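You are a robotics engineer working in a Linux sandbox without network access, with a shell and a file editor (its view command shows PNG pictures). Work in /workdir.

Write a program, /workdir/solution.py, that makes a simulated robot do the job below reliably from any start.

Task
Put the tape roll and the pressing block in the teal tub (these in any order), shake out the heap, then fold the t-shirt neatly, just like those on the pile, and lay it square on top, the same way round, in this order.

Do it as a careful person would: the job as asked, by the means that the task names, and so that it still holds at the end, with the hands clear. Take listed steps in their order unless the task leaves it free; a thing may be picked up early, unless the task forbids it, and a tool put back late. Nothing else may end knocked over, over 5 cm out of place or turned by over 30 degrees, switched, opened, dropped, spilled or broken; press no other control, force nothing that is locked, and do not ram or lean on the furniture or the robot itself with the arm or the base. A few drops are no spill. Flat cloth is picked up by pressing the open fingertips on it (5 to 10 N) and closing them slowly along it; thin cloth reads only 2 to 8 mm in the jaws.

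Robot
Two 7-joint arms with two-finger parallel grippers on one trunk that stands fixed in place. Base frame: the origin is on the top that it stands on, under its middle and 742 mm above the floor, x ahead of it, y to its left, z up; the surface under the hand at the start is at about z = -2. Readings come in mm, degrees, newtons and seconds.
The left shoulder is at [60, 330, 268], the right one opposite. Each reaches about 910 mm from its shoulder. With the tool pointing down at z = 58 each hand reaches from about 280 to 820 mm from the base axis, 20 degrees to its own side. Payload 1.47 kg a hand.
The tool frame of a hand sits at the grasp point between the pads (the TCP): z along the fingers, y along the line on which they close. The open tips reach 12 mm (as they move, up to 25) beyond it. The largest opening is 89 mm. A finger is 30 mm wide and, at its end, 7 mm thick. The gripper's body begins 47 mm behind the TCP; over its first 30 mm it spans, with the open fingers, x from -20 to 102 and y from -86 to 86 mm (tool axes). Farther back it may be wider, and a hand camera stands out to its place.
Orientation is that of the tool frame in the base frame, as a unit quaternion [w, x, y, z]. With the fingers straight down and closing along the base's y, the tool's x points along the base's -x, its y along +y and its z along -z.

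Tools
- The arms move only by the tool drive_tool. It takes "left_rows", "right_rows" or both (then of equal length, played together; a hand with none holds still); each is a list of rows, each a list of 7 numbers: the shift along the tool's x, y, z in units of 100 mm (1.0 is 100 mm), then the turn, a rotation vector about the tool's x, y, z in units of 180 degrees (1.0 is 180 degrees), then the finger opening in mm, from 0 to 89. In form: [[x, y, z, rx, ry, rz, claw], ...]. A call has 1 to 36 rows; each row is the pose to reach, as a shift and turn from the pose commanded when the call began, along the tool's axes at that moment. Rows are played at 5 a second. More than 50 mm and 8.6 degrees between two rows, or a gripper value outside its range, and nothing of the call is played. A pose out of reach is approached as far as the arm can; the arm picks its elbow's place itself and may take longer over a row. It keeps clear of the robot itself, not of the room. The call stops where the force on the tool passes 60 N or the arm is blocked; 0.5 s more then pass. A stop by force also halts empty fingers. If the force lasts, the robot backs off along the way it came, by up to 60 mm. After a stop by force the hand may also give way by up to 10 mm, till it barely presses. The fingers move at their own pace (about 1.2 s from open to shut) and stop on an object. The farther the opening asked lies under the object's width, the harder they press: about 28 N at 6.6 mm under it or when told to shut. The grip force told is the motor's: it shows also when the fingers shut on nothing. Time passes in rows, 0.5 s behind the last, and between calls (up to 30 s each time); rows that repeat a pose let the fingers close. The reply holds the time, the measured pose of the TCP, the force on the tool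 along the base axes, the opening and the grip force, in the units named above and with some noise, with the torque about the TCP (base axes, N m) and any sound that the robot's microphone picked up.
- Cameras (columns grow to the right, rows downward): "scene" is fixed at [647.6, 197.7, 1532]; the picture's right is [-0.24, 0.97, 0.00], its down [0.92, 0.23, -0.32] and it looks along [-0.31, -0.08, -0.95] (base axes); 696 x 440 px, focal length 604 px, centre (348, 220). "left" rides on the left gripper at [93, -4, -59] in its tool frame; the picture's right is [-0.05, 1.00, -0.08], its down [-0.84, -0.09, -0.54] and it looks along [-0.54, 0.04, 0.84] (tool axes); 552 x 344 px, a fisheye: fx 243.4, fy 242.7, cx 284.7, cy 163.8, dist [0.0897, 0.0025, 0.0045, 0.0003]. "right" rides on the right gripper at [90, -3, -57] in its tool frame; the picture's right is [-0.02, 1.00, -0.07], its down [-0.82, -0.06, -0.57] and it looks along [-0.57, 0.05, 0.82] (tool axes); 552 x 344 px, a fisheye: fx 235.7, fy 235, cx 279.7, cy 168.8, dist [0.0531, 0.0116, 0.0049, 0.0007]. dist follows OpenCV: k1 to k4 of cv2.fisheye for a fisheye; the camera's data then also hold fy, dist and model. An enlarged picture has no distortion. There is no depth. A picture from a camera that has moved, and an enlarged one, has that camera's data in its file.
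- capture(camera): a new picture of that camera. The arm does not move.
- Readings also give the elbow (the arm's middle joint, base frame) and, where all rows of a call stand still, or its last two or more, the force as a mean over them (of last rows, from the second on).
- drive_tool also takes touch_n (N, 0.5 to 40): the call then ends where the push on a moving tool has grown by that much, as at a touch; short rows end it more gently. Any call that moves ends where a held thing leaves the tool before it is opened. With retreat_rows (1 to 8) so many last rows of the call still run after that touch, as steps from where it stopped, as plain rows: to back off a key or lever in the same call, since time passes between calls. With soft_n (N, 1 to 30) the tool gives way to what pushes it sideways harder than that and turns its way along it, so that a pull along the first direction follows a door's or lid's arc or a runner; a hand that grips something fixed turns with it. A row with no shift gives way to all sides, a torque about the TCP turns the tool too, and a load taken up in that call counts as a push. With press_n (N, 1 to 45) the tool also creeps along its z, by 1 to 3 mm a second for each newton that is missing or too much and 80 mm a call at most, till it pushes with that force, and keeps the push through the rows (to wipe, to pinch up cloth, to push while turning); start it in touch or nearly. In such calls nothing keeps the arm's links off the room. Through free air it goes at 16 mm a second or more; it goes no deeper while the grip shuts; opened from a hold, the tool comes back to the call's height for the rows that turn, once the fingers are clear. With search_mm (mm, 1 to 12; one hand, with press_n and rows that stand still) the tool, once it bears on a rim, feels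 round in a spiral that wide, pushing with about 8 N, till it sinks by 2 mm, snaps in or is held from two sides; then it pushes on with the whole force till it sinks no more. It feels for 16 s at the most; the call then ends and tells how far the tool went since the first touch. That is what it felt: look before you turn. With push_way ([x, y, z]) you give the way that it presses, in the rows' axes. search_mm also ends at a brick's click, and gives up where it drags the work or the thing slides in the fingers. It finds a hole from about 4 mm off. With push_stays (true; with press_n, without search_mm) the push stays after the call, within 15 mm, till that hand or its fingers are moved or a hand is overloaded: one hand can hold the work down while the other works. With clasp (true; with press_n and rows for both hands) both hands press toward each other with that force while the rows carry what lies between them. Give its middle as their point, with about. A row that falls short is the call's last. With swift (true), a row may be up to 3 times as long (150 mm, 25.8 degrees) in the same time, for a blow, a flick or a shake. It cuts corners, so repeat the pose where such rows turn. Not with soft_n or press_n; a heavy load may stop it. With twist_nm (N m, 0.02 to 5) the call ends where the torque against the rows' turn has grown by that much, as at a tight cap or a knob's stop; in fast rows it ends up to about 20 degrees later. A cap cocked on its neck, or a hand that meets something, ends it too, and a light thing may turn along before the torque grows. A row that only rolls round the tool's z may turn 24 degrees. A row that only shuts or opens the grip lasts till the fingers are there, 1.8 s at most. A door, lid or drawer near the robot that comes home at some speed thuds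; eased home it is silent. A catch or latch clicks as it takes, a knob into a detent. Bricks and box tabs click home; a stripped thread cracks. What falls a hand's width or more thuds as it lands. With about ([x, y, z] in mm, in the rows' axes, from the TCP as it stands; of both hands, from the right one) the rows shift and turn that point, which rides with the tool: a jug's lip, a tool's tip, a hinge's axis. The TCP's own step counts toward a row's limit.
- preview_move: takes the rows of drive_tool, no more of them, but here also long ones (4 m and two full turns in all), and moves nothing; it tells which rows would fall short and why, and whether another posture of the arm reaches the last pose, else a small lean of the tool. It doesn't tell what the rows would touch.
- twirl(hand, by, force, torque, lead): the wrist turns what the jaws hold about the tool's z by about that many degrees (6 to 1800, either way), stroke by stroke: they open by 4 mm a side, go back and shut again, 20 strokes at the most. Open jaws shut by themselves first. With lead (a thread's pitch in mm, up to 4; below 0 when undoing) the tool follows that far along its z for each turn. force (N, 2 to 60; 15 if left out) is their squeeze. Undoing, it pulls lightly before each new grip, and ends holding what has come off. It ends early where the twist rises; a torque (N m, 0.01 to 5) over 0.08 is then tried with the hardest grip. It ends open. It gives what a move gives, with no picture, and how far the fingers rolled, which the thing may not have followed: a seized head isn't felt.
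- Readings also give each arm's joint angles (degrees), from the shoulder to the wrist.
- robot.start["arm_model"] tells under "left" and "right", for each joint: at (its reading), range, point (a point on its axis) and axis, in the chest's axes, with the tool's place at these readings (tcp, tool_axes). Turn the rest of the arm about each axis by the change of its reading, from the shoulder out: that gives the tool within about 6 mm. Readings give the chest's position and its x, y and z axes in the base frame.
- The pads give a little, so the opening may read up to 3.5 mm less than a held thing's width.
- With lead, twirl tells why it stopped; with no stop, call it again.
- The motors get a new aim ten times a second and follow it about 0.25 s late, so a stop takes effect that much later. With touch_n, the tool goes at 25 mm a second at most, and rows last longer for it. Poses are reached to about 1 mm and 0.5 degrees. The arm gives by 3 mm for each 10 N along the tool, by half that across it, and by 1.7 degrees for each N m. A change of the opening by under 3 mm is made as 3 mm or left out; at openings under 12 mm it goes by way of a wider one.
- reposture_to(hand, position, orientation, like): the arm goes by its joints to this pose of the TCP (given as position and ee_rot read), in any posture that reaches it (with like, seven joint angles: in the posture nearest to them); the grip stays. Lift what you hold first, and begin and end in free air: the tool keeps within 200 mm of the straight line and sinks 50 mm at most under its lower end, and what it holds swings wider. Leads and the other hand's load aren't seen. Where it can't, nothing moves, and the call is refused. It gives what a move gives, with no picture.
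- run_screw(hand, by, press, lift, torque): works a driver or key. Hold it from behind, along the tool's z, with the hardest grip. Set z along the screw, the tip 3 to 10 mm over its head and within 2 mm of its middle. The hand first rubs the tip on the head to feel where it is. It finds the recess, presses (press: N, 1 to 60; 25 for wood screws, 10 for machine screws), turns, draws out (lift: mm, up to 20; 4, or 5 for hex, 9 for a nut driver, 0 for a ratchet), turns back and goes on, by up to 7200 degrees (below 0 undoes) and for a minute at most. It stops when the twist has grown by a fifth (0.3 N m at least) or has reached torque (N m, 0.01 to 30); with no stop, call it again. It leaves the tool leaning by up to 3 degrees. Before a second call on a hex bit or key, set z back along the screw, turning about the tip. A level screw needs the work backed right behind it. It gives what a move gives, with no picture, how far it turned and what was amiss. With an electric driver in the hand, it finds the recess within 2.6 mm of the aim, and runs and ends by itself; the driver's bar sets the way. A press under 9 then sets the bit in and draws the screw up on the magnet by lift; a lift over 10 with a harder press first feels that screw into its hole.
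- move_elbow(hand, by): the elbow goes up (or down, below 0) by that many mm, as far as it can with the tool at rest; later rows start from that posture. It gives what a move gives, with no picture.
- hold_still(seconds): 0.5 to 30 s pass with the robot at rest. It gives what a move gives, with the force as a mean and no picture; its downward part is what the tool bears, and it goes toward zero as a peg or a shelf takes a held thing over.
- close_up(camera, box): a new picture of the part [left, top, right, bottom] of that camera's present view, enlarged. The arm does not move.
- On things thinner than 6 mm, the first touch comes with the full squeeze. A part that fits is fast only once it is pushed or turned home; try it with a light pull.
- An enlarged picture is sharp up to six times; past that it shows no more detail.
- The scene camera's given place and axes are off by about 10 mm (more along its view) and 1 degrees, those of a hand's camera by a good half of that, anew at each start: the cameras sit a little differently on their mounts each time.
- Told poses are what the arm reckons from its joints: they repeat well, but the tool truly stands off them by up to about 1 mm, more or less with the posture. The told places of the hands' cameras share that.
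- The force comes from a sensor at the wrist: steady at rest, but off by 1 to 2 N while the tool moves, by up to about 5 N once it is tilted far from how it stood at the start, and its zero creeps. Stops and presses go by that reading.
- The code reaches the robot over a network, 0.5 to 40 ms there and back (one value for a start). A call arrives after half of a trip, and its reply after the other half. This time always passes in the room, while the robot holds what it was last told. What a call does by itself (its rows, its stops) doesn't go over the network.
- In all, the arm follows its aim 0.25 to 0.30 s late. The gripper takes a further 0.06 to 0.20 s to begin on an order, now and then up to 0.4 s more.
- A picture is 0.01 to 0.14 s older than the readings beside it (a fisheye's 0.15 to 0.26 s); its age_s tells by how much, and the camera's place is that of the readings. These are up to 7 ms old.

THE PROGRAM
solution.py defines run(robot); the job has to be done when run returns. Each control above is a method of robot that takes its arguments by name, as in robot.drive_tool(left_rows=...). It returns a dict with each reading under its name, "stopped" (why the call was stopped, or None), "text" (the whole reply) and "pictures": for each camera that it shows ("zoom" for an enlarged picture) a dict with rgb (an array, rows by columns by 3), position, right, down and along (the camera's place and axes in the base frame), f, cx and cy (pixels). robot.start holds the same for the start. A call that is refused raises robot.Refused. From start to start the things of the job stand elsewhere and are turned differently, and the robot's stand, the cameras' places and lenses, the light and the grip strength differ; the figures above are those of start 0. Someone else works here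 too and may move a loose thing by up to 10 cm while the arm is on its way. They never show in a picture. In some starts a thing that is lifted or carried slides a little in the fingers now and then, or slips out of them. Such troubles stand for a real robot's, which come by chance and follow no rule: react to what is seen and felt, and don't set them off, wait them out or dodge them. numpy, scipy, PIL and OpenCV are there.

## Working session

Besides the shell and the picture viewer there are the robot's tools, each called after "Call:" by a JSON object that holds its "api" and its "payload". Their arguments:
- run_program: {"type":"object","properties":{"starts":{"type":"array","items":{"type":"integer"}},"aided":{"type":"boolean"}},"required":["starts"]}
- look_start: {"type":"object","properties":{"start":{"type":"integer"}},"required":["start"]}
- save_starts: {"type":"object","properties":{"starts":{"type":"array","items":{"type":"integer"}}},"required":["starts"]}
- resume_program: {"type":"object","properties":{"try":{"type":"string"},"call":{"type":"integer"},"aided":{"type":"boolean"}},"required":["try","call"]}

Start 0 reads:
time: 0.0
left_position: [371.7, 275.6, 364.9]
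left_ee_rot: [-0.001, -0.001, 1.0, 0.0]
left_contact_force: [0.0, 0.0, 0.0]
left_ft_torque: [0.0, 0.0, 0.0]
left_gripper_width: 88.8
left_grasp_force: 0.0
left_joint angles: [35.0, -32.7, -17.5, 122.6, -9.3, 89.0, -159.6]
left_elbow: [-26.0, 410.0, 542.0]
right_position: [318.5, -37.3, 369.0]
right_ee_rot: [0.0, 0.0, 1.0, -0.001]
right_contact_force: [0.0, 0.0, 0.0]
right_ft_torque: [0.0, 0.0, 0.0]
right_gripper_width: 88.8
right_grasp_force: 0.0
right_joint angles: [43.5, -16.5, 4.2, 110.7, 1.2, 85.8, -132.6]
right_elbow: [32.9, -350.0, 564.0]
chest position: [-0.0, 0.1, 267.9]
chest axes: [[1.0, 0.0, 0.0], [0.0, 1.0, 0.0], [0.0, 0.0, 1.0]]
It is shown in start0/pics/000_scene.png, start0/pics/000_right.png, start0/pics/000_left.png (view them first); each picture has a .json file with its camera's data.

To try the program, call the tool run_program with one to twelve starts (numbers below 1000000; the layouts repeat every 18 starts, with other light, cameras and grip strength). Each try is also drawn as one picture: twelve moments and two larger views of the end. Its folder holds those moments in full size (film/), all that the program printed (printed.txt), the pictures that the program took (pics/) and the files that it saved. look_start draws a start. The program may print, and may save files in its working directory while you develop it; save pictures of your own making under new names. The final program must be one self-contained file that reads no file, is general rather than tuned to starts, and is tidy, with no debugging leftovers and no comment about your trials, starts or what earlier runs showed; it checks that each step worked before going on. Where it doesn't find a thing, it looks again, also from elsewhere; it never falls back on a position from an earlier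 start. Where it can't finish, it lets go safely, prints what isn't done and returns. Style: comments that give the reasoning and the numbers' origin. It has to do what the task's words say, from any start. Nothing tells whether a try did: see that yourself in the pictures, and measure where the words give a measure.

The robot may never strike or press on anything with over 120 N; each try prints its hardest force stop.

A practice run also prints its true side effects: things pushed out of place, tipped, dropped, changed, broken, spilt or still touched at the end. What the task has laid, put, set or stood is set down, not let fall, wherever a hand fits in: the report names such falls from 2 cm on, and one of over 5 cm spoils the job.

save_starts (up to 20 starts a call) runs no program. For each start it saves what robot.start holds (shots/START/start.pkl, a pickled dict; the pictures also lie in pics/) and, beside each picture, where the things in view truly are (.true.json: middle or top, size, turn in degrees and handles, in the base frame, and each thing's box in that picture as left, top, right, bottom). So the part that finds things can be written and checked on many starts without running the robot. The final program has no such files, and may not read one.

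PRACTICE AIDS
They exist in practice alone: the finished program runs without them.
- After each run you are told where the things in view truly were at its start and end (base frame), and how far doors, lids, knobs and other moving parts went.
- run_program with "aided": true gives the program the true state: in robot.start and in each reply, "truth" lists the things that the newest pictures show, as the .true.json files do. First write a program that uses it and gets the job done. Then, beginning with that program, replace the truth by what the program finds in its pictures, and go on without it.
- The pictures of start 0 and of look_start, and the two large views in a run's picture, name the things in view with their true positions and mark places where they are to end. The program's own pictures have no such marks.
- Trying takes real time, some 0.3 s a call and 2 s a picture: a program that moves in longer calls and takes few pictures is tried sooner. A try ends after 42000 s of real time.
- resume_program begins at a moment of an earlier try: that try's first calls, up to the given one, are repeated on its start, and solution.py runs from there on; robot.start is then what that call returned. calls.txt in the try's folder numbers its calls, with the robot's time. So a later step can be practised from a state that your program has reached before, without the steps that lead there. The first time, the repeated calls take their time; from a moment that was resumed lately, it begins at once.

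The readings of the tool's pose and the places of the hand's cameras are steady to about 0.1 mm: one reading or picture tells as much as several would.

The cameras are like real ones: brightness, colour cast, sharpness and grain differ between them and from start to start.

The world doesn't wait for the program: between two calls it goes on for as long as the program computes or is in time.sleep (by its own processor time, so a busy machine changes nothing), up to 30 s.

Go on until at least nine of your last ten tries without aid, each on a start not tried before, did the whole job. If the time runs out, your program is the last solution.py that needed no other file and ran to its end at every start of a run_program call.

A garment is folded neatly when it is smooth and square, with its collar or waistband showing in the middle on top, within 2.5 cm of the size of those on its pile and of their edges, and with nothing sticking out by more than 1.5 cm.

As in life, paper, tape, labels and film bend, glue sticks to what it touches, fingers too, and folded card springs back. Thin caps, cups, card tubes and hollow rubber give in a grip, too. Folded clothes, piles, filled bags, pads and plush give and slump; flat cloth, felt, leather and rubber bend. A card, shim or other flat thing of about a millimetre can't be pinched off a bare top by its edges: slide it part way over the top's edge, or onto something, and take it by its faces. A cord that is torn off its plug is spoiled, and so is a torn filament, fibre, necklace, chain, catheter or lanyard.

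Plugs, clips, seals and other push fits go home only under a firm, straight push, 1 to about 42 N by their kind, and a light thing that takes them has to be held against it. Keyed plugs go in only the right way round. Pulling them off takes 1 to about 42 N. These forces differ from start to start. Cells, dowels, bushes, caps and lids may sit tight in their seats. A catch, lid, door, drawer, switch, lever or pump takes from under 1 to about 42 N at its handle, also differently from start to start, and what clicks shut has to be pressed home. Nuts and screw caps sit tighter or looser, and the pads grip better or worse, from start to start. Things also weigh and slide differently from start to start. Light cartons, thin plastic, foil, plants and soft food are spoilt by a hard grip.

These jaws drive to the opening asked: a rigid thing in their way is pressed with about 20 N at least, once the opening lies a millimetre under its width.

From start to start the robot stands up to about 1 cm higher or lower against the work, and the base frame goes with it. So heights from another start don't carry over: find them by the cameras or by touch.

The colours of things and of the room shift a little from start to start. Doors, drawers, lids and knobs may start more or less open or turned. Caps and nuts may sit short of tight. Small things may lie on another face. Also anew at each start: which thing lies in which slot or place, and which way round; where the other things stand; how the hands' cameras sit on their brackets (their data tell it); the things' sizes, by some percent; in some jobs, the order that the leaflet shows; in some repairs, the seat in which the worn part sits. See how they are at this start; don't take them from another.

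```bash
cd /workdir; ls -laR . | head -50; cat start0/pics/*.json; nproc; free -g; python3 -c "import numpy, scipy, cv2, sys; print(sys.version, numpy.__version__, scipy.__version__, cv2.__version__)"; pip list 2>/dev/null
```

```text
.:
total 16
drwxr-xr-x  4 agent agent 4096 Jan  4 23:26 .
drwxr-xr-x 22 root  root  4096 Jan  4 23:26 ..
drwxr-xr-x  2 agent agent 4096 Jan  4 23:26 pics
drwxr-xr-x  3 agent agent 4096 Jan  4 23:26 start0

./pics:
total 8
drwxr-xr-x 2 agent agent 4096 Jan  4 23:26 .
drwxr-xr-x 4 agent agent 4096 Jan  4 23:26 ..

./start0:
total 12
drwxr-xr-x 3 agent agent 4096 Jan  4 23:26 .
drwxr-xr-x 4 agent agent 4096 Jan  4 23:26 ..
drwxr-xr-x 2 agent agent 4096 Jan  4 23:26 pics

./start0/pics:
total 912
drwxr-xr-x 2 agent agent   4096 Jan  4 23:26 .
drwxr-xr-x 3 agent agent   4096 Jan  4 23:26 ..
-rw-r--r-- 1 agent agent    270 Jan  1  1970 000_left.json
-rw-r--r-- 1 agent agent 233642 Jan  1  1970 000_left.png
-rw-r--r-- 1 agent agent    269 Jan  1  1970 000_right.json
-rw-r--r-- 1 agent agent 282090 Jan  1  1970 000_right.png
-rw-r--r-- 1 agent agent    193 Jan  1  1970 000_scene.json
-rw-r--r-- 1 agent agent 389500 Jan  1  1970 000_scene.png
{"position": [278.1, 271.4, 423.8], "right": [0.0489, 0.9953, 0.0836], "down": [0.8404, -0.0862, 0.5351], "along": [0.5398, 0.0441, -0.8406], "f": 243.4, "cx": 284.7, "cy": 163.8, "fy": 242.7, "dist": [0.0897, 0.0025, 0.0045, 0.0003], "model": "fisheye", "age_s": 0.205}{"position": [227.8, -39.6, 426.9], "right": [0.0204, 0.9974, 0.0684], "down": [0.8182, -0.056, 0.5722], "along": [0.5746, 0.0443, -0.8173], "f": 235.7, "cx": 279.7, "cy": 168.8, "fy": 235.0, "dist": [0.0531, 0.0116, 0.0049, 0.0007], "model": "fisheye", "age_s": 0.226}{"position": [647.6, 197.7, 1532.0], "right": [-0.2393, 0.9709, 0.0], "down":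 [0.92, 0.2268, -0.3197], "along": [-0.3105, -0.0765, -0.9475], "f": 604.4, "cx": 348.0, "cy": 220.0, "age_s": 0.07}2
               total        used        free      shared  buff/cache   available
Mem:               3           0           3           0           0           3
Swap:              0           0           0
3.13.15 (main, Aug  5 2026, 12:25:43) [GCC 15.3.0] 2.3.5 1.16.1 4.12.0
```

View /workdir/start0/pics/000_scene.png

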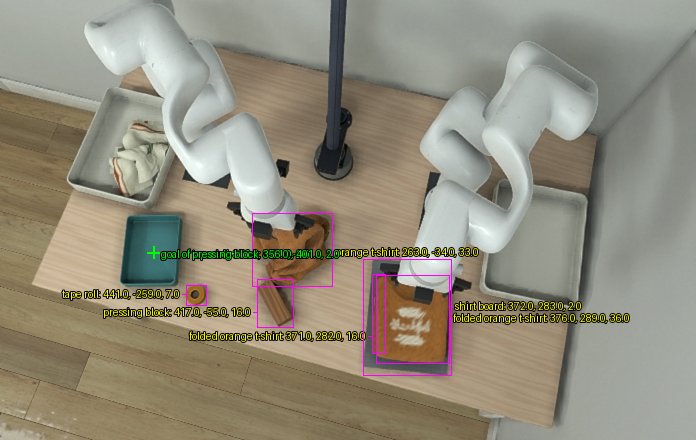

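View /workdir/start0/pics/000_right.png

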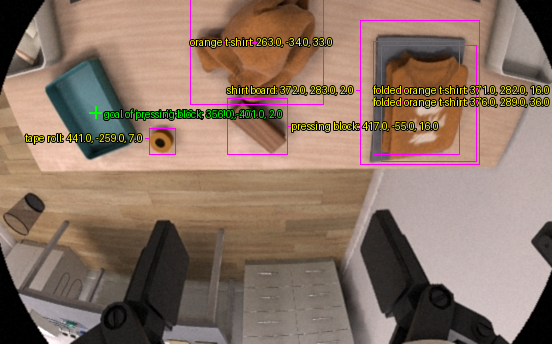

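View /workdir/start0/pics/000_left.png

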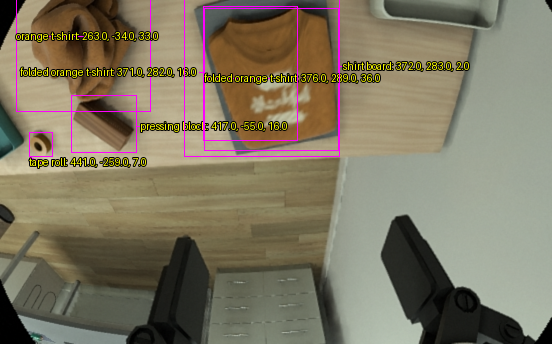

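Call:
{"api": "save_starts", "payload": {"starts": [0,1,2,3,4,5,6,7,8,9,10,11,12,13,14,15,16,17]}}

```text
shots/0: start.pkl, pics/000_scene.true.json, pics/000_right.true.json, pics/000_left.true.json
shots/1: start.pkl, pics/000_scene.true.json, pics/000_right.true.json, pics/000_left.true.json
shots/2: start.pkl, pics/000_scene.true.json, pics/000_right.true.json, pics/000_left.true.json
shots/3: start.pkl, pics/000_scene.true.json, pics/000_right.true.json, pics/000_left.true.json
shots/4: start.pkl, pics/000_scene.true.json, pics/000_right.true.json, pics/000_left.true.json
shots/5: start.pkl, pics/000_scene.true.json, pics/000_right.true.json, pics/000_left.true.json
shots/6: start.pkl, pics/000_scene.true.json, pics/000_right.true.json, pics/000_left.true.json
shots/7: start.pkl, pics/000_scene.true.json, pics/000_right.true.json, pics/000_left.true.json
shots/8: start.pkl, pics/000_scene.true.json, pics/000_right.true.json, pics/000_left.true.json
shots/9: start.pkl, pics/000_scene.true.json, pics/000_right.true.json, pics/000_left.true.json
shots/10: start.pkl, pics/000_scene.true.json, pics/000_right.true.json, pics/000_left.true.json
shots/11: start.pkl, pics/000_scene.true.json, pics/000_right.true.json, pics/000_left.true.json
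shots/12: start.pkl, pics/000_scene.true.json, pics/000_right.true.json, pics/000_left.true.json
shots/13: start.pkl, pics/000_scene.true.json, pics/000_right.true.json, pics/000_left.true.json
shots/14: start.pkl, pics/000_scene.true.json, pics/000_right.true.json, pics/000_left.true.json
shots/15: start.pkl, pics/000_scene.true.json, pics/000_right.true.json, pics/000_left.true.json
shots/16: start.pkl, pics/000_scene.true.json, pics/000_right.true.json, pics/000_left.true.json
shots/17: start.pkl, pics/000_scene.true.json, pics/000_right.true.json, pics/000_left.true.json
```

```bash
cd /workdir; ls shots/0/pics; cat shots/0/pics/000_scene.true.json; python3 -c "
import pickle
d=pickle.load(open('shots/0/start.pkl','rb'))
for k,v in d.items():
    if k=='pictures':
        for c,p in v.items(): print(c,{a:(b if a!='rgb' else b.shape) for a,b in p.items()})
    else: print(k,repr(v))
"
python3 -c "
from PIL import Image
for j in range(3):
    W=Image.new('RGB',(696*2,440*3))
    for i in range(6):
        W.paste(Image.open(f'shots/{j*6+i}/pics/000_scene.png'),((i%2)*696,(i//2)*440))
    W.save(f'/tmp/m{j}.png')
"; which gcc g++ cc; python3 -c "import numba" ; python3 -c "import torch"; python3 -c "import matplotlib"; python3 -c "import sklearn"; ls $(python3 -c "import site;print(site.getsitepackages()[0])")
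```

```text
000_left.json
000_left.png
000_left.true.json
000_right.json
000_right.png
000_right.true.json
000_scene.json
000_scene.png
000_scene.true.json
{"time_s": 0.0, "things": [{"name": "tape roll", "centre": [441.0, -259.0, 7.0], "size": [48.0, 48.0, 19.0], "yaw": -97.0, "tilt": 0, "foot_top_z": [-2.0, 17.0], "box": [186, 285, 206, 305]}, {"name": "teal tub", "top": [356.0, -401.0, 2.0], "size": [128.0, 174.0], "yaw": 103.0}, {"name": "pressing block", "centre": [417.0, -55.0, 16.0], "size": [112.0, 43.0, 36.0], "yaw": -136.0, "tilt": 0, "foot_top_z": [-2.0, 34.0], "box": [257, 279, 293, 327]}, {"name": "orange t-shirt", "centre": [263.0, -34.0, 33.0], "corners": [[368.0, -57.0, 0.0], [268.0, 59.0, 5.0], [160.0, -21.0, 5.0], [265.0, -154.0, 10.0]], "top_z": 115.0, "own_corners": [[272.0, 9.0, -1.0], [290.0, -42.0, 0.0], [268.0, -150.0, -1.0], [207.0, 7.0, -1.0]], "lies_open": 0.18, "neck": [261.0, -64.0, 55.0], "box": [252, 213, 332, 286]}, {"name": "folded orange t-shirt", "centre": [376.0, 289.0, 36.0], "corners": [[499.0, 238.0, 37.0], [479.0, 376.0, 36.0], [275.0, 369.0, 42.0], [302.0, 185.0, 44.0]], "top_z": 47.0, "box": [376, 275, 449, 363]}, {"name": "folded orange t-shirt", "centre": [371.0, 282.0, 16.0], "corners": [[491.0, 226.0, 20.0], [477.0, 364.0, 18.0], [275.0, 366.0, 23.0], [293.0, 182.0, 24.0]], "top_z": 26.0, "box": [372, 274, 385, 353]}, {"name": "shirt board", "centre": [372.0, 283.0, 2.0], "size": [207.0, 275.0, 8.0], "yaw": 97.0, "tilt": 0, "foot_top_z": [-2.0, 6.0], "box": [363, 259, 451, 375]}]}stopped None
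text 'time: 0.0\nleft_position: [371.7, 275.6, 364.9]\nleft_ee_rot: [-0.001, -0.001, 1.0, 0.0]\nleft_contact_force: [0.0, 0.0, 0.0]\nleft_ft_torque: [0.0, 0.0, 0.0]\nleft_gripper_width: 88.8\nleft_grasp_force: 0.0\nleft_joint angles: [35.0, -32.7, -17.5, 122.6, -9.3, 89.0, -159.6]\nleft_elbow: [-26.0, 410.0, 542.0]\nright_position: [318.5, -37.3, 369.0]\nright_ee_rot: [0.0, 0.0, 1.0, -0.001]\nright_contact_force: [0.0, 0.0, 0.0]\nright_ft_torque: [0.0, 0.0, 0.0]\nright_gripper_width: 88.8\nright_grasp_force: 0.0\nright_joint angles: [43.5, -16.5, 4.2, 110.7, 1.2, 85.8, -132.6]\nright_elbow: [32.9, -350.0, 564.0]\nchest position: [-0.0, 0.1, 267.9]\nchest axes: [[1.0, 0.0, 0.0], [0.0, 1.0, 0.0], [0.0, 0.0, 1.0]]'
time 0.0
left_position [371.7, 275.6, 364.9]
left_ee_rot [-0.001, -0.001, 1.0, 0.0]
left_contact_force [0.0, 0.0, 0.0]
left_ft_torque [0.0, 0.0, 0.0]
left_gripper_width 88.8
left_grasp_force 0.0
left_joint angles [35.0, -32.7, -17.5, 122.6, -9.3, 89.0, -159.6]
left_elbow [-26.0, 410.0, 542.0]
right_position [318.5, -37.3, 369.0]
right_ee_rot [0.0, 0.0, 1.0, -0.001]
right_contact_force [0.0, 0.0, 0.0]
right_ft_torque [0.0, 0.0, 0.0]
right_gripper_width 88.8
right_grasp_force 0.0
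right_joint angles [43.5, -16.5, 4.2, 110.7, 1.2, 85.8, -132.6]
right_elbow [32.9, -350.0, 564.0]
chest position [-0.0, 0.1, 267.9]
chest axes [[1.0, 0.0, 0.0], [0.0, 1.0, 0.0], [0.0, 0.0, 1.0]]
scene {'position': array([ 647.6,  197.7, 1532. ]), 'right': array([-0.2393,  0.9709,  0.    ]), 'down': array([ 0.92  ,  0.2268, -0.3197]), 'along': array([-0.3105, -0.0765, -0.9475]), 'f': 604.4, 'cx': 348.0, 'cy': 220.0, 'age_s': 0.07, 'rgb': (440, 696, 3)}
right {'position': array([227.8, -39.6, 426.9]), 'right': array([0.0204, 0.9974, 0.0684]), 'down': array([ 0.8182, -0.056 ,  0.5722]), 'along': array([ 0.5746,  0.0443, -0.8173]), 'f': 235.7, 'cx': 279.7, 'cy': 168.8, 'fy': 235.0, 'dist': array([0.0531, 0.0116, 0.0049, 0.0007]), 'model': 'fisheye', 'age_s': 0.226, 'rgb': (344, 552, 3)}
left {'position': array([278.1, 271.4, 423.8]), 'right': array([0.0489, 0.9953, 0.0836]), 'down': array([ 0.8404, -0.0862,  0.5351]), 'along': array([ 0.5398,  0.0441, -0.8406]), 'f': 243.4, 'cx': 284.7, 'cy': 163.8, 'fy': 242.7, 'dist': array([0.0897, 0.0025, 0.0045, 0.0003]), 'model': 'fisheye', 'age_s': 0.205, 'rgb': (344, 552, 3)}
arm_model {'left': {'at': [34.97, -32.71, -17.48, 122.57, -9.33, 89.0, -159.6], 'range': [[-175.0, 175.0], [-116.0, 118.0], [-175.0, 175.0], [-3.0, 181.0], [-175.0, 175.0], [-95.0, 178.0], [-175.0, 175.0]], 'point': [[60.0, 330.0, 0.0], [60.0, 330.0, 0.0], [-69.8, 420.7, 246.6], [-26.2, 409.5, 273.6], [300.7, 302.0, 343.7], [300.7, 302.0, 343.7], [371.8, 275.6, 246.7]], 'axis': [[0.0, 0.0, -1.0], [0.5731, 0.8195, 0.0], [0.4429, -0.3097, -0.8414], [0.3396, 0.9265, -0.1623], [-0.9377, 0.347, 0.0185], [0.347, 0.9379, -0.0001], [0.0011, -0.0003, 1.0]], 'slides': [False, False, False, False, False, False, False], 'tcp': [371.7, 275.7, 96.9], 'tool_axes': [[-1.0, -0.0016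, 0.0011], [-0.0016, 1.0, 0.0003], [-0.0011, 0.0003, -1.0]]}, 'right': {'at': [43.54, -16.49, 4.19, 110.71, 1.18, 85.8, -132.57], 'range': [[-175.0, 175.0], [-116.0, 118.0], [-175.0, 175.0], [-3.0, 181.0], [-175.0, 175.0], [-95.0, 178.0], [-175.0, 175.0]], 'point': [[60.0, -330.0, 0.0], [60.0, -330.0, 0.0], [-0.3, -387.3, 281.0], [33.5, -349.9, 295.8], [267.1, -92.9, 347.7], [267.1, -92.9, 347.7], [318.4, -37.0, 250.6]], 'axis': [[0.0, 0.0, 1.0], [-0.6888, 0.7249, 0.0], [-0.2057, -0.1955, 0.9589], [-0.7377, 0.6748, -0.0207], [0.6742, 0.7348, -0.0743], [-0.7369, 0.676, -0.0002], [-0.0006, -0.001, -1.0]], 'slides': [False, False, False, False, False, False, False], 'tcp': [318.3, -37.1, 100.8], 'tool_axes': [[-1.0, -0.0006, 0.0006], [-0.0006, 1.0, -0.001], [-0.0006, -0.001, -1.0]]}}
OpenGL
PIL
__pycache__
absl
absl_py-2.2.2.dist-info
etils
etils-1.12.0.dist-info
fsspec
fsspec-2024.12.0.dist-info
glfw
glfw-2.10.0.dist-info
importlib_resources
importlib_resources-6.4.4.dist-info
mujoco
mujoco-3.10.0.dist-info
mujoco.libs
numpy
numpy-2.3.5.dist-info
numpy.libs
pillow-12.3.0.dist-info
pillow.libs
pyopengl-3.1.10.dist-info
scipy
scipy-1.16.1.dist-info
scipy.libs
typing_extensions-4.15.0.dist-info
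typing_extensions.py
zipp
zipp-3.21.0.dist-infowhich: no gcc in (/usr/local/sbin:/usr/local/bin:/usr/sbin:/usr/bin:/sbin:/bin)
which: no g++ in (/usr/local/sbin:/usr/local/bin:/usr/sbin:/usr/bin:/sbin:/bin)
which: no cc in (/usr/local/sbin:/usr/local/bin:/usr/sbin:/usr/bin:/sbin:/bin)
Traceback (most recent call last):
  File "<string>", line 1, in <module>
    import numba
ModuleNotFoundError: No module named 'numba'
Traceback (most recent call last):
  File "<string>", line 1, in <module>
    import torch
ModuleNotFoundError: No module named 'torch'
Traceback (most recent call last):
  File "<string>", line 1, in <module>
    import matplotlib
ModuleNotFoundError: No module named 'matplotlib'
Traceback (most recent call last):
  File "<string>", line 1, in <module>
    import sklearn
ModuleNotFoundError: No module named 'sklearn'
```

View /tmp/m0.png

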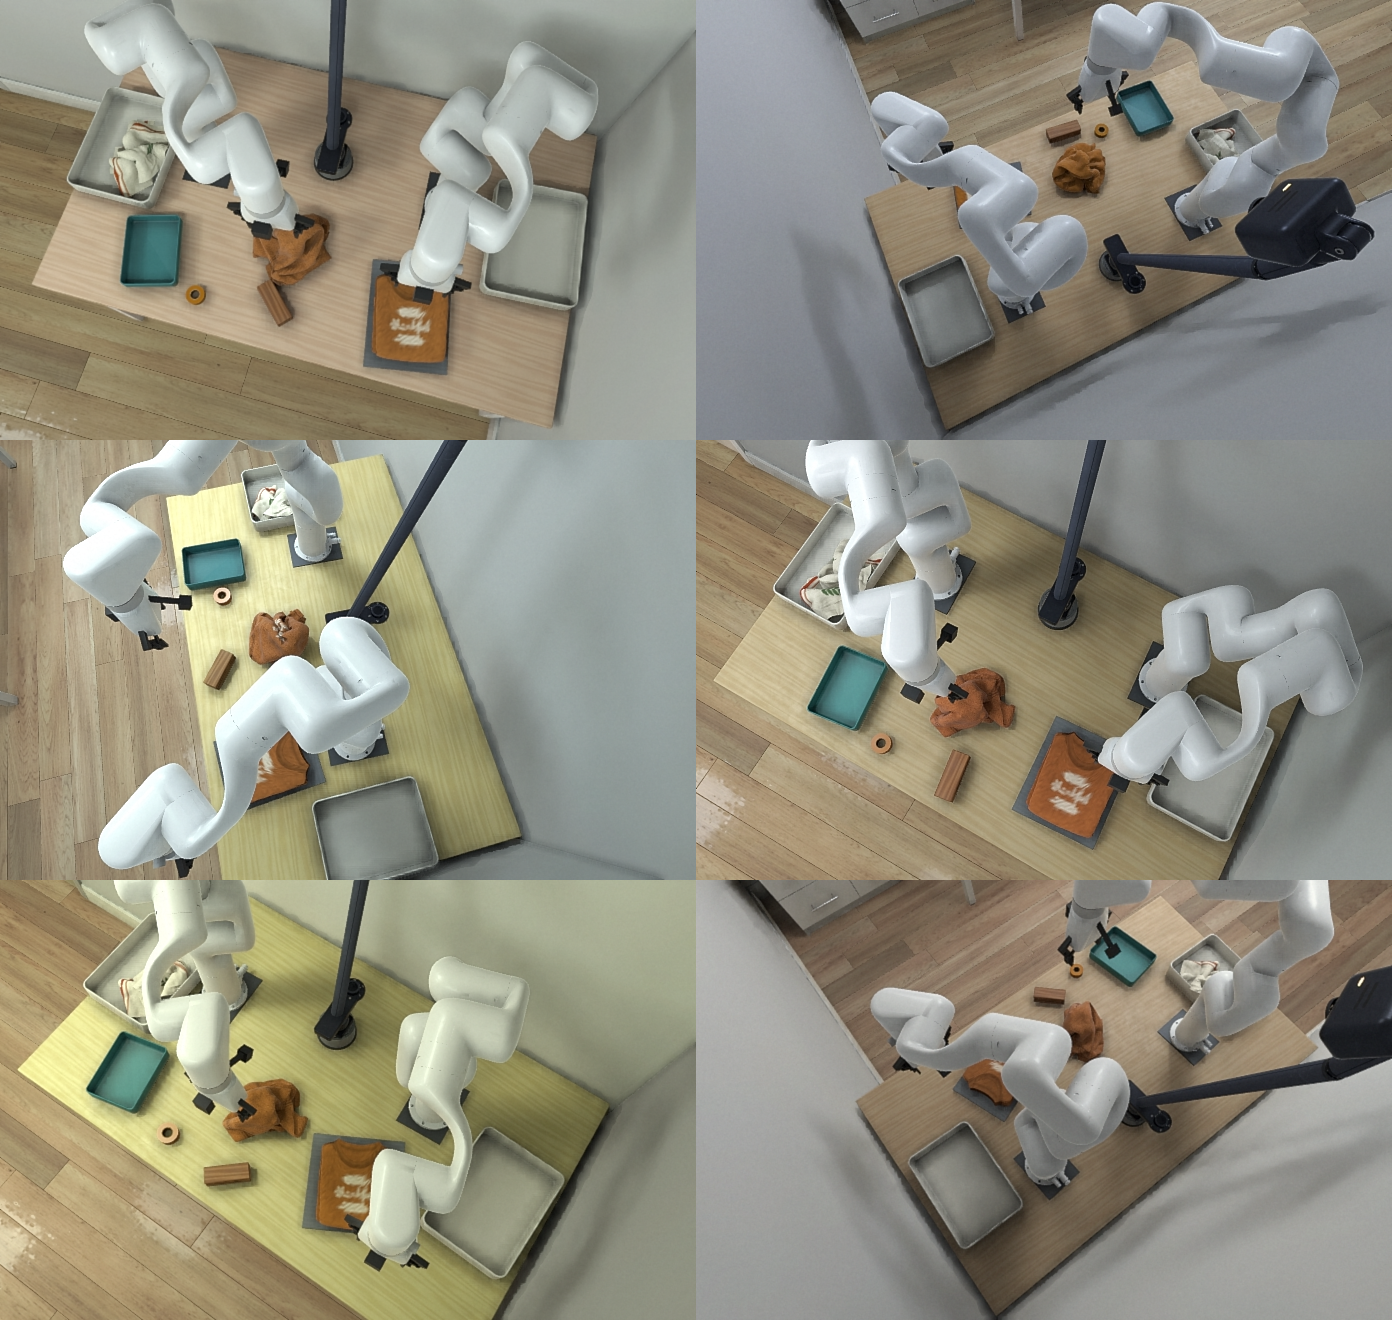

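View /tmp/m1.png

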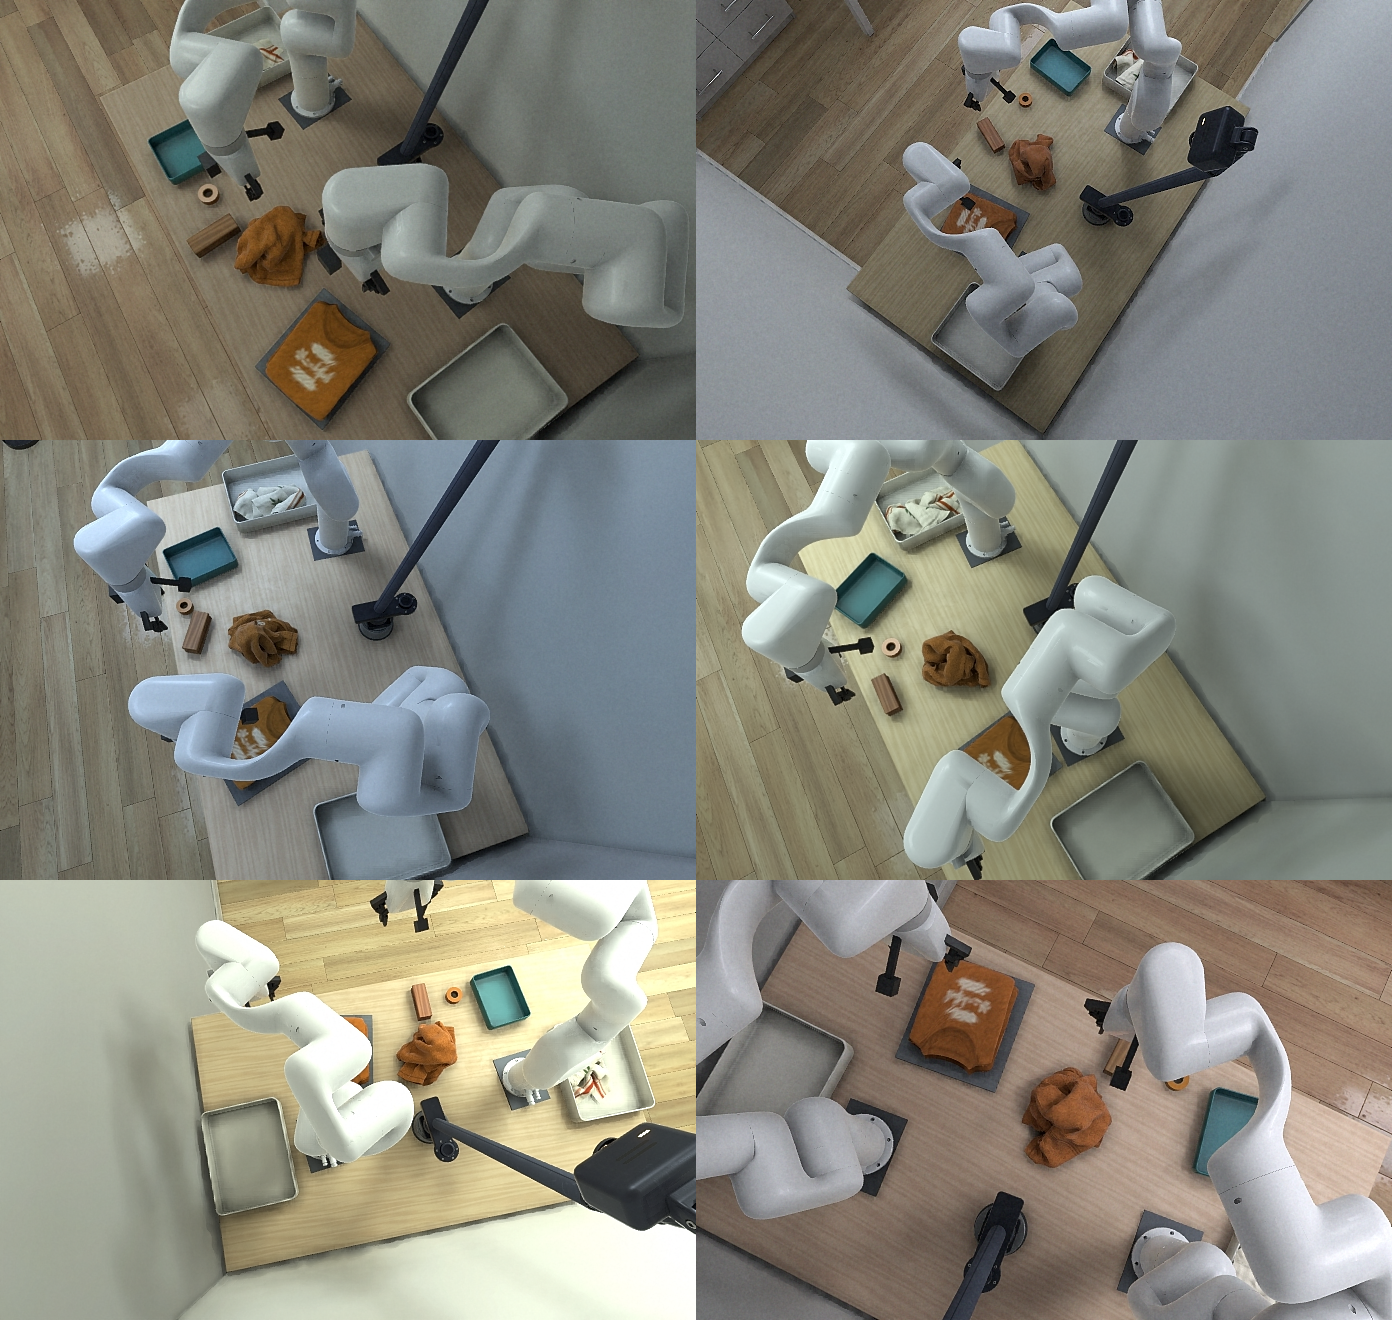

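View /tmp/m2.png

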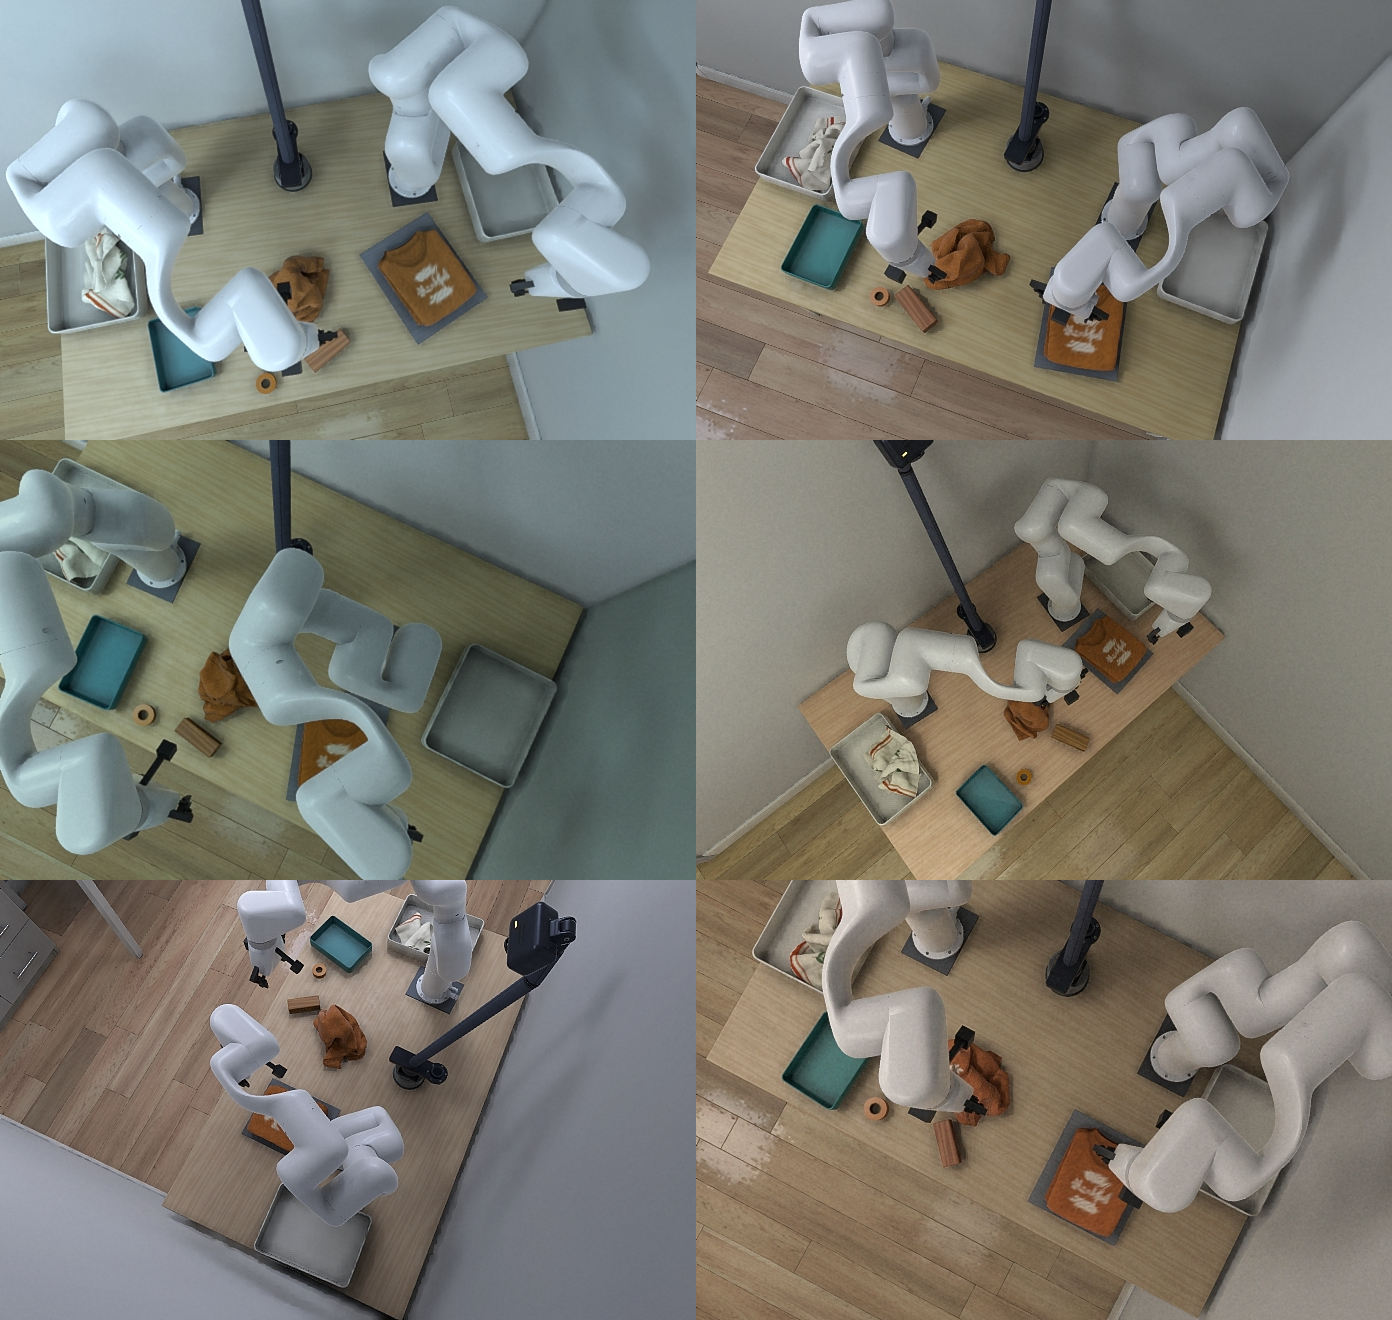

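View /tmp/a.png

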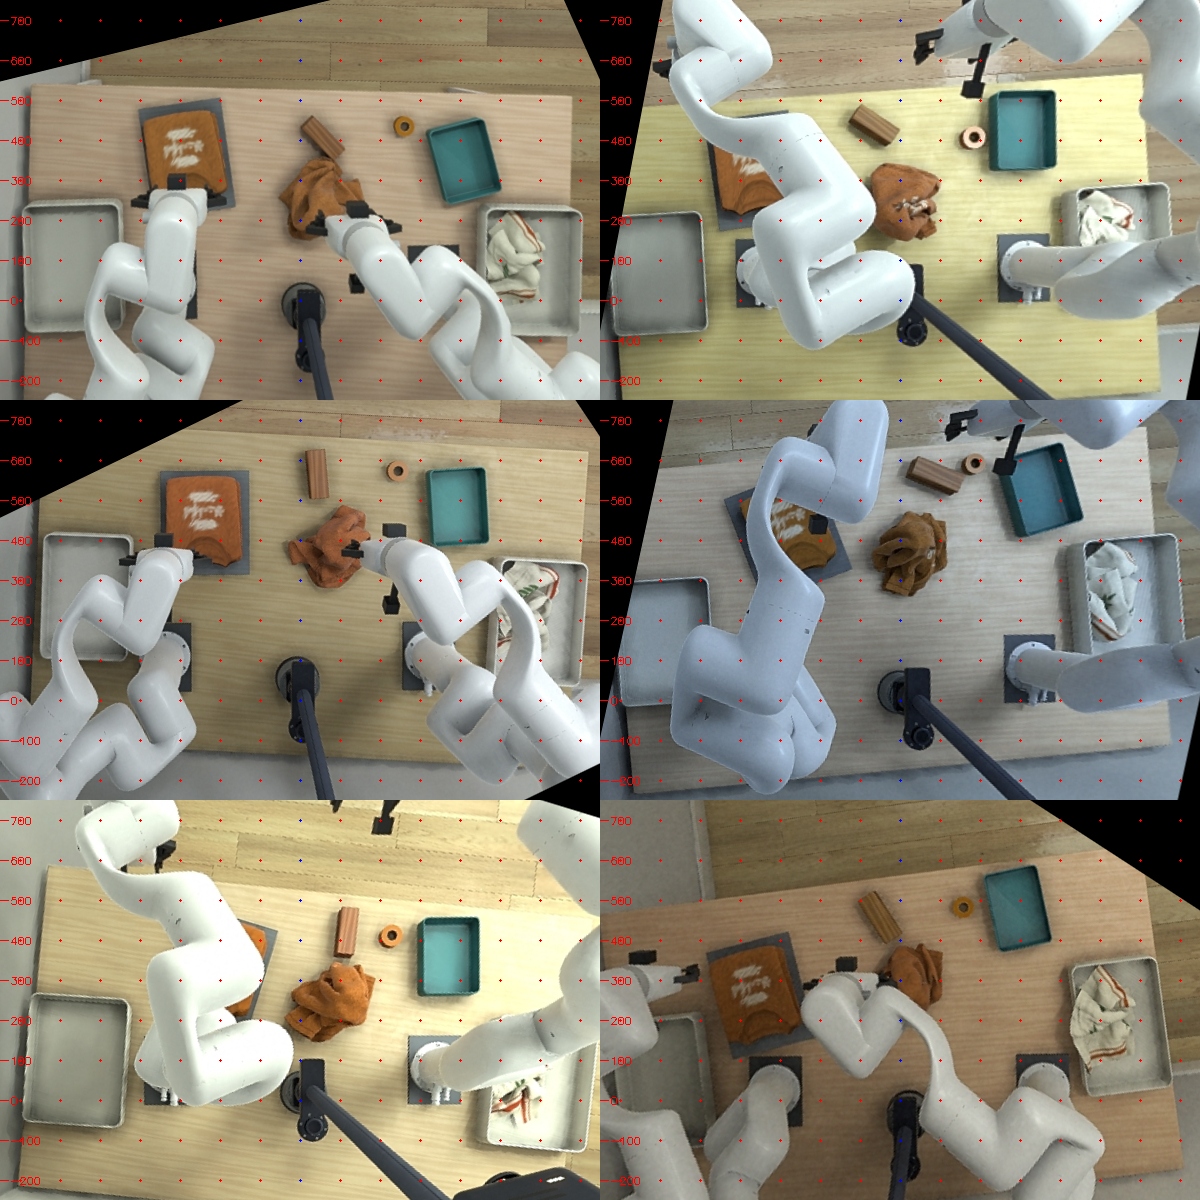

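```bash
cd /workdir/dev; cat > lib0.py <<'E'
import numpy as np, cv2, time, pickle
from scipy.spatial.transform import Rotation as Rot, Slerp
HANDS=('left','right')
def down(yaw=0., lean=0., lean_dir=0.):
    """fingers down; yaw 0: closing along y, camera on -x side. lean: fingers point toward lean_dir"""
    R=Rot.from_euler('z',yaw,degrees=True)*Rot.from_matrix(np.diag([-1.,1,-1]))
    a=np.radians(lean_dir)
    return Rot.from_rotvec(np.radians(lean)*np.array([np.sin(a),-np.cos(a),0]))*R
class Bot:
    def __init__(s,robot):
        s.r=robot; s.last=robot.start; s.grip={h:(89. if s.last[h+'_gripper_width']>85 else 0. if s.last[h+'_grasp_force']>3 else s.last[h+'_gripper_width']) for h in HANDS}
        s.t0=time.time()
    def pos(s,h): return np.array(s.last[h+'_position'],float)
    def rot(s,h):
        w,x,y,z=s.last[h+'_ee_rot']; return Rot.from_quat([x,y,z,w])
    def log(s,tag):
        L=s.last
        print(f"[{L['time']:.1f}|{time.time()-s.t0:.0f}] {tag}",*[f"{h[0]} {np.round(s.pos(h)).tolist()} F{L[h+'_contact_force']} w{L[h+'_gripper_width']} g{L[h+'_grasp_force']}" for h in HANDS],L.get('stopped') or '',flush=True)
    def play(s,paths,tag='',**kw):
        n=max(len(p) for p in paths.values())
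        for i in range(0,n,36):
            a={}
            for h,p in paths.items():
                p=p+[p[-1]]*(n-len(p)); P,R=s.pos(h),s.rot(h).inv()
                a[h+'_rows']=[[*map(float,R.apply(q-P)/100),*map(float,(R*r).as_rotvec()/np.pi),float(g)] for q,r,g in p[i:i+36]]
                s.grip[h]=a[h+'_rows'][-1][6]
            s.last=s.r.drive_tool(**a,**kw); s.log(tag)
            if s.last['stopped']: break
        return s.last
    def go(s,*ways,step=40.,turn=7.5,tag='',**kw):
        """each way: {hand:(pos,rot,grip)}, optional 'n' rows, 'step'"""
        hs=[h for h in HANDS if any(h in w for w in ways)]
        cur={h:(s.pos(h),s.rot(h),s.grip[h]) for h in hs}; paths={h:[] for h in hs}
        for w in ways:
            nxt={}
            for h in hs:
                t=tuple(w.get(h,()))+(None,)*3
                nxt[h]=tuple(c if v is None else v for c,v in zip(cur[h],t)); nxt[h]=(np.array(nxt[h][0],float),)+nxt[h][1:]
            n=max([w.get('n',1)]+[int(np.ceil(max(np.linalg.norm(nxt[h][0]-cur[h][0])/w.get('step',step),np.degrees((cur[h][1].inv()*nxt[h][1]).magnitude())/turn))) for h in hs])
            for h in hs:
                (p0,r0,g0),(p1,r1,g1)=cur[h],nxt[h]; v=(r0.inv()*r1).as_rotvec()
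                paths[h]+=[(p0+(p1-p0)*k/n,r0*Rot.from_rotvec(v*k/n),g0+(g1-g0)*k/n if w.get('slow') else g1) for k in range(1,n+1)]
            cur=nxt
        return s.play(paths,tag,**kw)
    def cap(s,c):
        s.last=s.r.capture(camera=c); return s.last['pictures'][c]
    def zoom(s,c,box):
        s.last=s.r.close_up(camera=c,box=[int(b) for b in box]); return s.last['pictures']['zoom']
    def truth(s,name):
        for t in s.last.get('truth',[]):
            if t['name']==name: return t
E
cat > e1.py <<'E'
def run(robot):
    b=Bot(robot)
    print(robot.start['truth'])
    T={t['name']:t for t in (robot.start['truth']['things'] if isinstance(robot.start['truth'],dict) else robot.start['truth'])}
    tub=T['teal tub']
    b.go({'left':([300,420,330],down(0))},tag='park')
    print(b.last['text'], b.last.keys(), b.last['pictures'].keys())
    for nm,off in (('pressing block',-35),('tape roll',45)):
        t=T[nm]; c=np.array(t['centre'])
        yaw=(t['yaw']+90)%180-90 if nm[0]=='p' else 0
        b.go({'right':([c[0],c[1],150],down(yaw),75)},{'right':([c[0],c[1],24],)},tag='over')
        b.go({'right':(None,None,t['size'][1]-8)},tag='grip')
        a=np.radians(tub['yaw']-90); u=np.array([np.cos(a),np.sin(a),0]); v=np.array([-u[1],u[0],0])
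        q=np.array(tub['top'])+ (u*off)
        y2=tub['yaw']
        b.go({'right':([c[0],c[1],150],)},{'right':([q[0],q[1],150],down(y2))},{'right':([q[0],q[1],45],)},tag='carry')
        b.go({'right':([q[0],q[1],15],)},step=5,touch_n=4,tag='set')
        b.go({'right':(None,None,t['size'][1]+12),'n':3},{'right':([q[0],q[1],150],)},tag='rel')
    c=np.array(T['orange t-shirt']['centre'])
    b.go({'right':([c[0]+20,c[1],170],down(0),70)},{'right':([c[0]+20,c[1],50],)},tag='heap')
    b.go({'right':([c[0]+20,c[1],0],)},step=5,touch_n=6,tag='touch')
    b.go({'right':(None,None,0),'n':10,'slow':1},{'right':(),'n':3},press_n=7,tag='pinch')
    b.go({'right':([300,-50,520],)},tag='lift')
    b.cap('scene'); print(b.last.get('truth'))
    b.go({'left':([300,330,330],down(-90,55,-90))},tag='look')
    b.cap('left'); b.log('cap')
E
cat lib0.py e1.py > ../solution.py
```

```text
(no output)
```

Call:
{"api": "run_program", "payload": {"starts": [0], "aided": true}}

```text
start 0: the program crashed; ended at 13 s after 6 calls; force stops 0; side effects: clapper is still touched; picture: runs/002_start0/film.png
truly, at the start (base frame, mm): tape roll middle [441.0, -259.0, 7.0], turned -97.0 degrees; teal tub top [356.0, -401.0, 2.0], turned 103.0 degrees; pressing block middle [417.0, -55.0, 16.0], turned -136.0 degrees; orange t-shirt middle [263.0, -34.0, 33.0], its own corners (two of the hem, then the upper outer ends) [[272.0, 9.0, -1.0], [290.0, -42.0, 0.0], [268.0, -150.0, -1.0], [207.0, 7.0, -1.0]], the middle of its top edge [261.0, -64.0, 55.0], 18% lying open; folded orange t-shirt middle [376.0, 289.0, 36.0]; folded orange t-shirt middle [371.0, 282.0, 16.0]; shirt board middle [372.0, 283.0, 2.0], turned 97.0 degrees
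truly, at the end (base frame, mm): tape roll middle [441.0, -259.0, 7.0], turned -97.0 degrees; teal tub top [356.0, -401.0, 2.0], turned 103.0 degrees; pressing block middle [366.0, -243.0, 141.0], turned -105.0 degrees; orange t-shirt middle [263.0, -34.0, 33.0], its own corners (two of the hem, then the upper outer ends) [[272.0, 9.0, -1.0], [290.0, -42.0, 0.0], [268.0, -150.0, -1.0], [207.0, 7.0, -1.0]], the middle of its top edge [261.0, -64.0, 55.0], 18% lying open; teal tub middle [356.0, -401.0, 17.0], turned 103.0 degrees; folded orange t-shirt middle [376.0, 289.0, 36.0]; folded orange t-shirt middle [371.0, 282.0, 16.0]; shirt board middle [372.0, 283.0, 2.0], turned 97.0 degrees; shirt basket middle [121.0, 562.0, 25.0], turned 0.0 degrees; tea towel middle [99.0, -528.0, 19.0], its own corners [[-15.0, -524.0, 3.0], [90.0, -603.0, 4.0], [219.0, -510.0, 3.0], [-12.0, -435.0, 15.0]], 26% lying open; towel basket middle [86.0, -553.0, 25.0], turned -2.0 degrees
ft_ft_torque: [-0.05, -0.08, 0.0]
left_gripper_width: 88.8
left_grasp_force: 0.2
left_joint angles: [40.8, -59.6, -33.5, 134.2, -28.9, 99.4, -162.8]
left_elbow: [-96.0, 502.9, 453.8]
right_position: [318.5, -37.1, 369.0]
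right_ee_rot: [0.0, 0.0, 1.0, -0.001]
right_contact_force: [-0.1, 0.0, -0.1]
right_ft_torque: [-0.01, -0.02, 0.0]
right_gripper_width: 88.8
right_grasp_force: 0.0
right_joint angles: [43.5, -16.5, 4.2, 110.7, 1.2, 85.8, -132.6]
right_elbow: [34.0, -350.0, 564.0]
left joints allow a turn about the tool's z of: [70.0, -360.0]
chest position: [-0.0, 0.1, 267.9]
chest axes: [[1.0, 0.0, 0.0], [0.0, 1.0, 0.0], [0.0, 0.0, 1.0]] dict_keys(['stopped', 'text', 'time', 'left_position', 'left_ee_rot', 'left_contact_force', 'left_ft_torque', 'left_gripper_width', 'left_grasp_force', 'left_joint angles', 'left_elbow', 'right_position', 'right_ee_rot', 'right_contact_force', 'right_ft_torque', 'right_gripper_width', 'right_grasp_force', 'right_joint angles', 'right_elbow', "left joints allow a turn about the tool's z of", 'chest position', 'chest axes', 'truth', 'pictures']) dict_keys([])
[6.8|5] over l [300.0, 420.0, 331.0] F[-0.4, 0.4, -0.2] w88.8 g0.0 r [416.0, -55.0, 23.0] F[-0.1, 0.1, 0.1] w74.9 g0.1 
[9.0|10] grip l [300.0, 420.0, 331.0] F[-0.5, 0.2, -0.2] w88.8 g0.0 r [416.0, -55.0, 24.0] F[0.3, -0.1, -0.1] w42.5 g27.5 
[11.6|15] carry l [300.0, 420.0, 331.0] F[-0.2, 0.4, -0.1] w88.8 g0.1 r [368.0, -241.0, 151.0] F[0.0, 0.0, -0.8] w42.5 g27.0 
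[12.6|16] set l [300.0, 420.0, 331.0] F[-0.4, 0.4, 0.0] w88.8 g0.2 r [366.0, -243.0, 149.0] F[0.0, 0.1, -0.9] w42.5 g27.2 
Traceback (most recent call last):
  File "solution.py", line 68, in run
    b.go({'right':([q[0],q[1],15],)},step=5,touch_n=4,tag='set')
    ~~~~^^^^^^^^^^^^^^^^^^^^^^^^^^^^^^^^^^^^^^^^^^^^^^^^^^^^^^^^
  File "solution.py", line 44, in go
    return s.play(paths,tag,**kw)
           ~~~~~~^^^^^^^^^^^^^^^^
  File "solution.py", line 27, in play
    s.last=s.r.drive_tool(**a,**kw); s.log(tag)
           ~~~~~~~~~~~~~~^^^^^^^^^^
Refused: row 1 steps farther than a row can; nothing moved
```

```bash
cd /workdir; ls -R runs | head -40; cat runs/002_start0/calls.txt | cut -c1-400
```

```text
runs:
002_start0

runs/002_start0:
calls.txt
film
film.png
pics
printed.txt
solution.py

runs/002_start0/film:
00_0s.png
01_0s.png
02_7s.png
03_7s.png
04_7s.png
05_7s.png
06_13s.png
07_13s.png
08_13s.png
09_13s.png
10_13s.png
11_13s.png

runs/002_start0/pics:
000_left.json
000_left.png
000_right.json
000_right.png
000_scene.json
000_scene.png
1 2.4 s drive_tool
2 6.8 s drive_tool
3 9.0 s drive_tool
4 11.6 s drive_tool
5 12.6 s drive_tool
```

```bash
cd /workdir/dev; python3 - <<'E'
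s=open('lib0.py').read()
s=s.replace("L.get('stopped') or '',flush=True)","L.get('stopped') or '',[l for l in L['text'].split(chr(10)) if not l.startswith(('time','left_','right_','chest'))],flush=True)")
open('lib0.py','w').write(s)
s=open('e1.py').read()
s=s.replace("y2=tub['yaw']","y2=tub['yaw']-90").replace("(u*off)","(v*off*.6)").replace("    print(robot.start['truth'])\n","").replace("    print(b.last['text'], b.last.keys(), b.last['pictures'].keys())\n","").replace("down(-90,55,-90)","down(-60,40,-60)").replace("[300,330,330]","[250,200,330]")
s=s.replace("    b.go({'left':([300,420,330]","    print(robot.preview_move(right_rows=[[0,-3,0,0,0,-.6,80]])['text'])\n    b.go({'left':([300,420,330]")
open('e1.py','w').write(s)
E
cat lib0.py e1.py > ../solution.py
```

```text
(no output)
```

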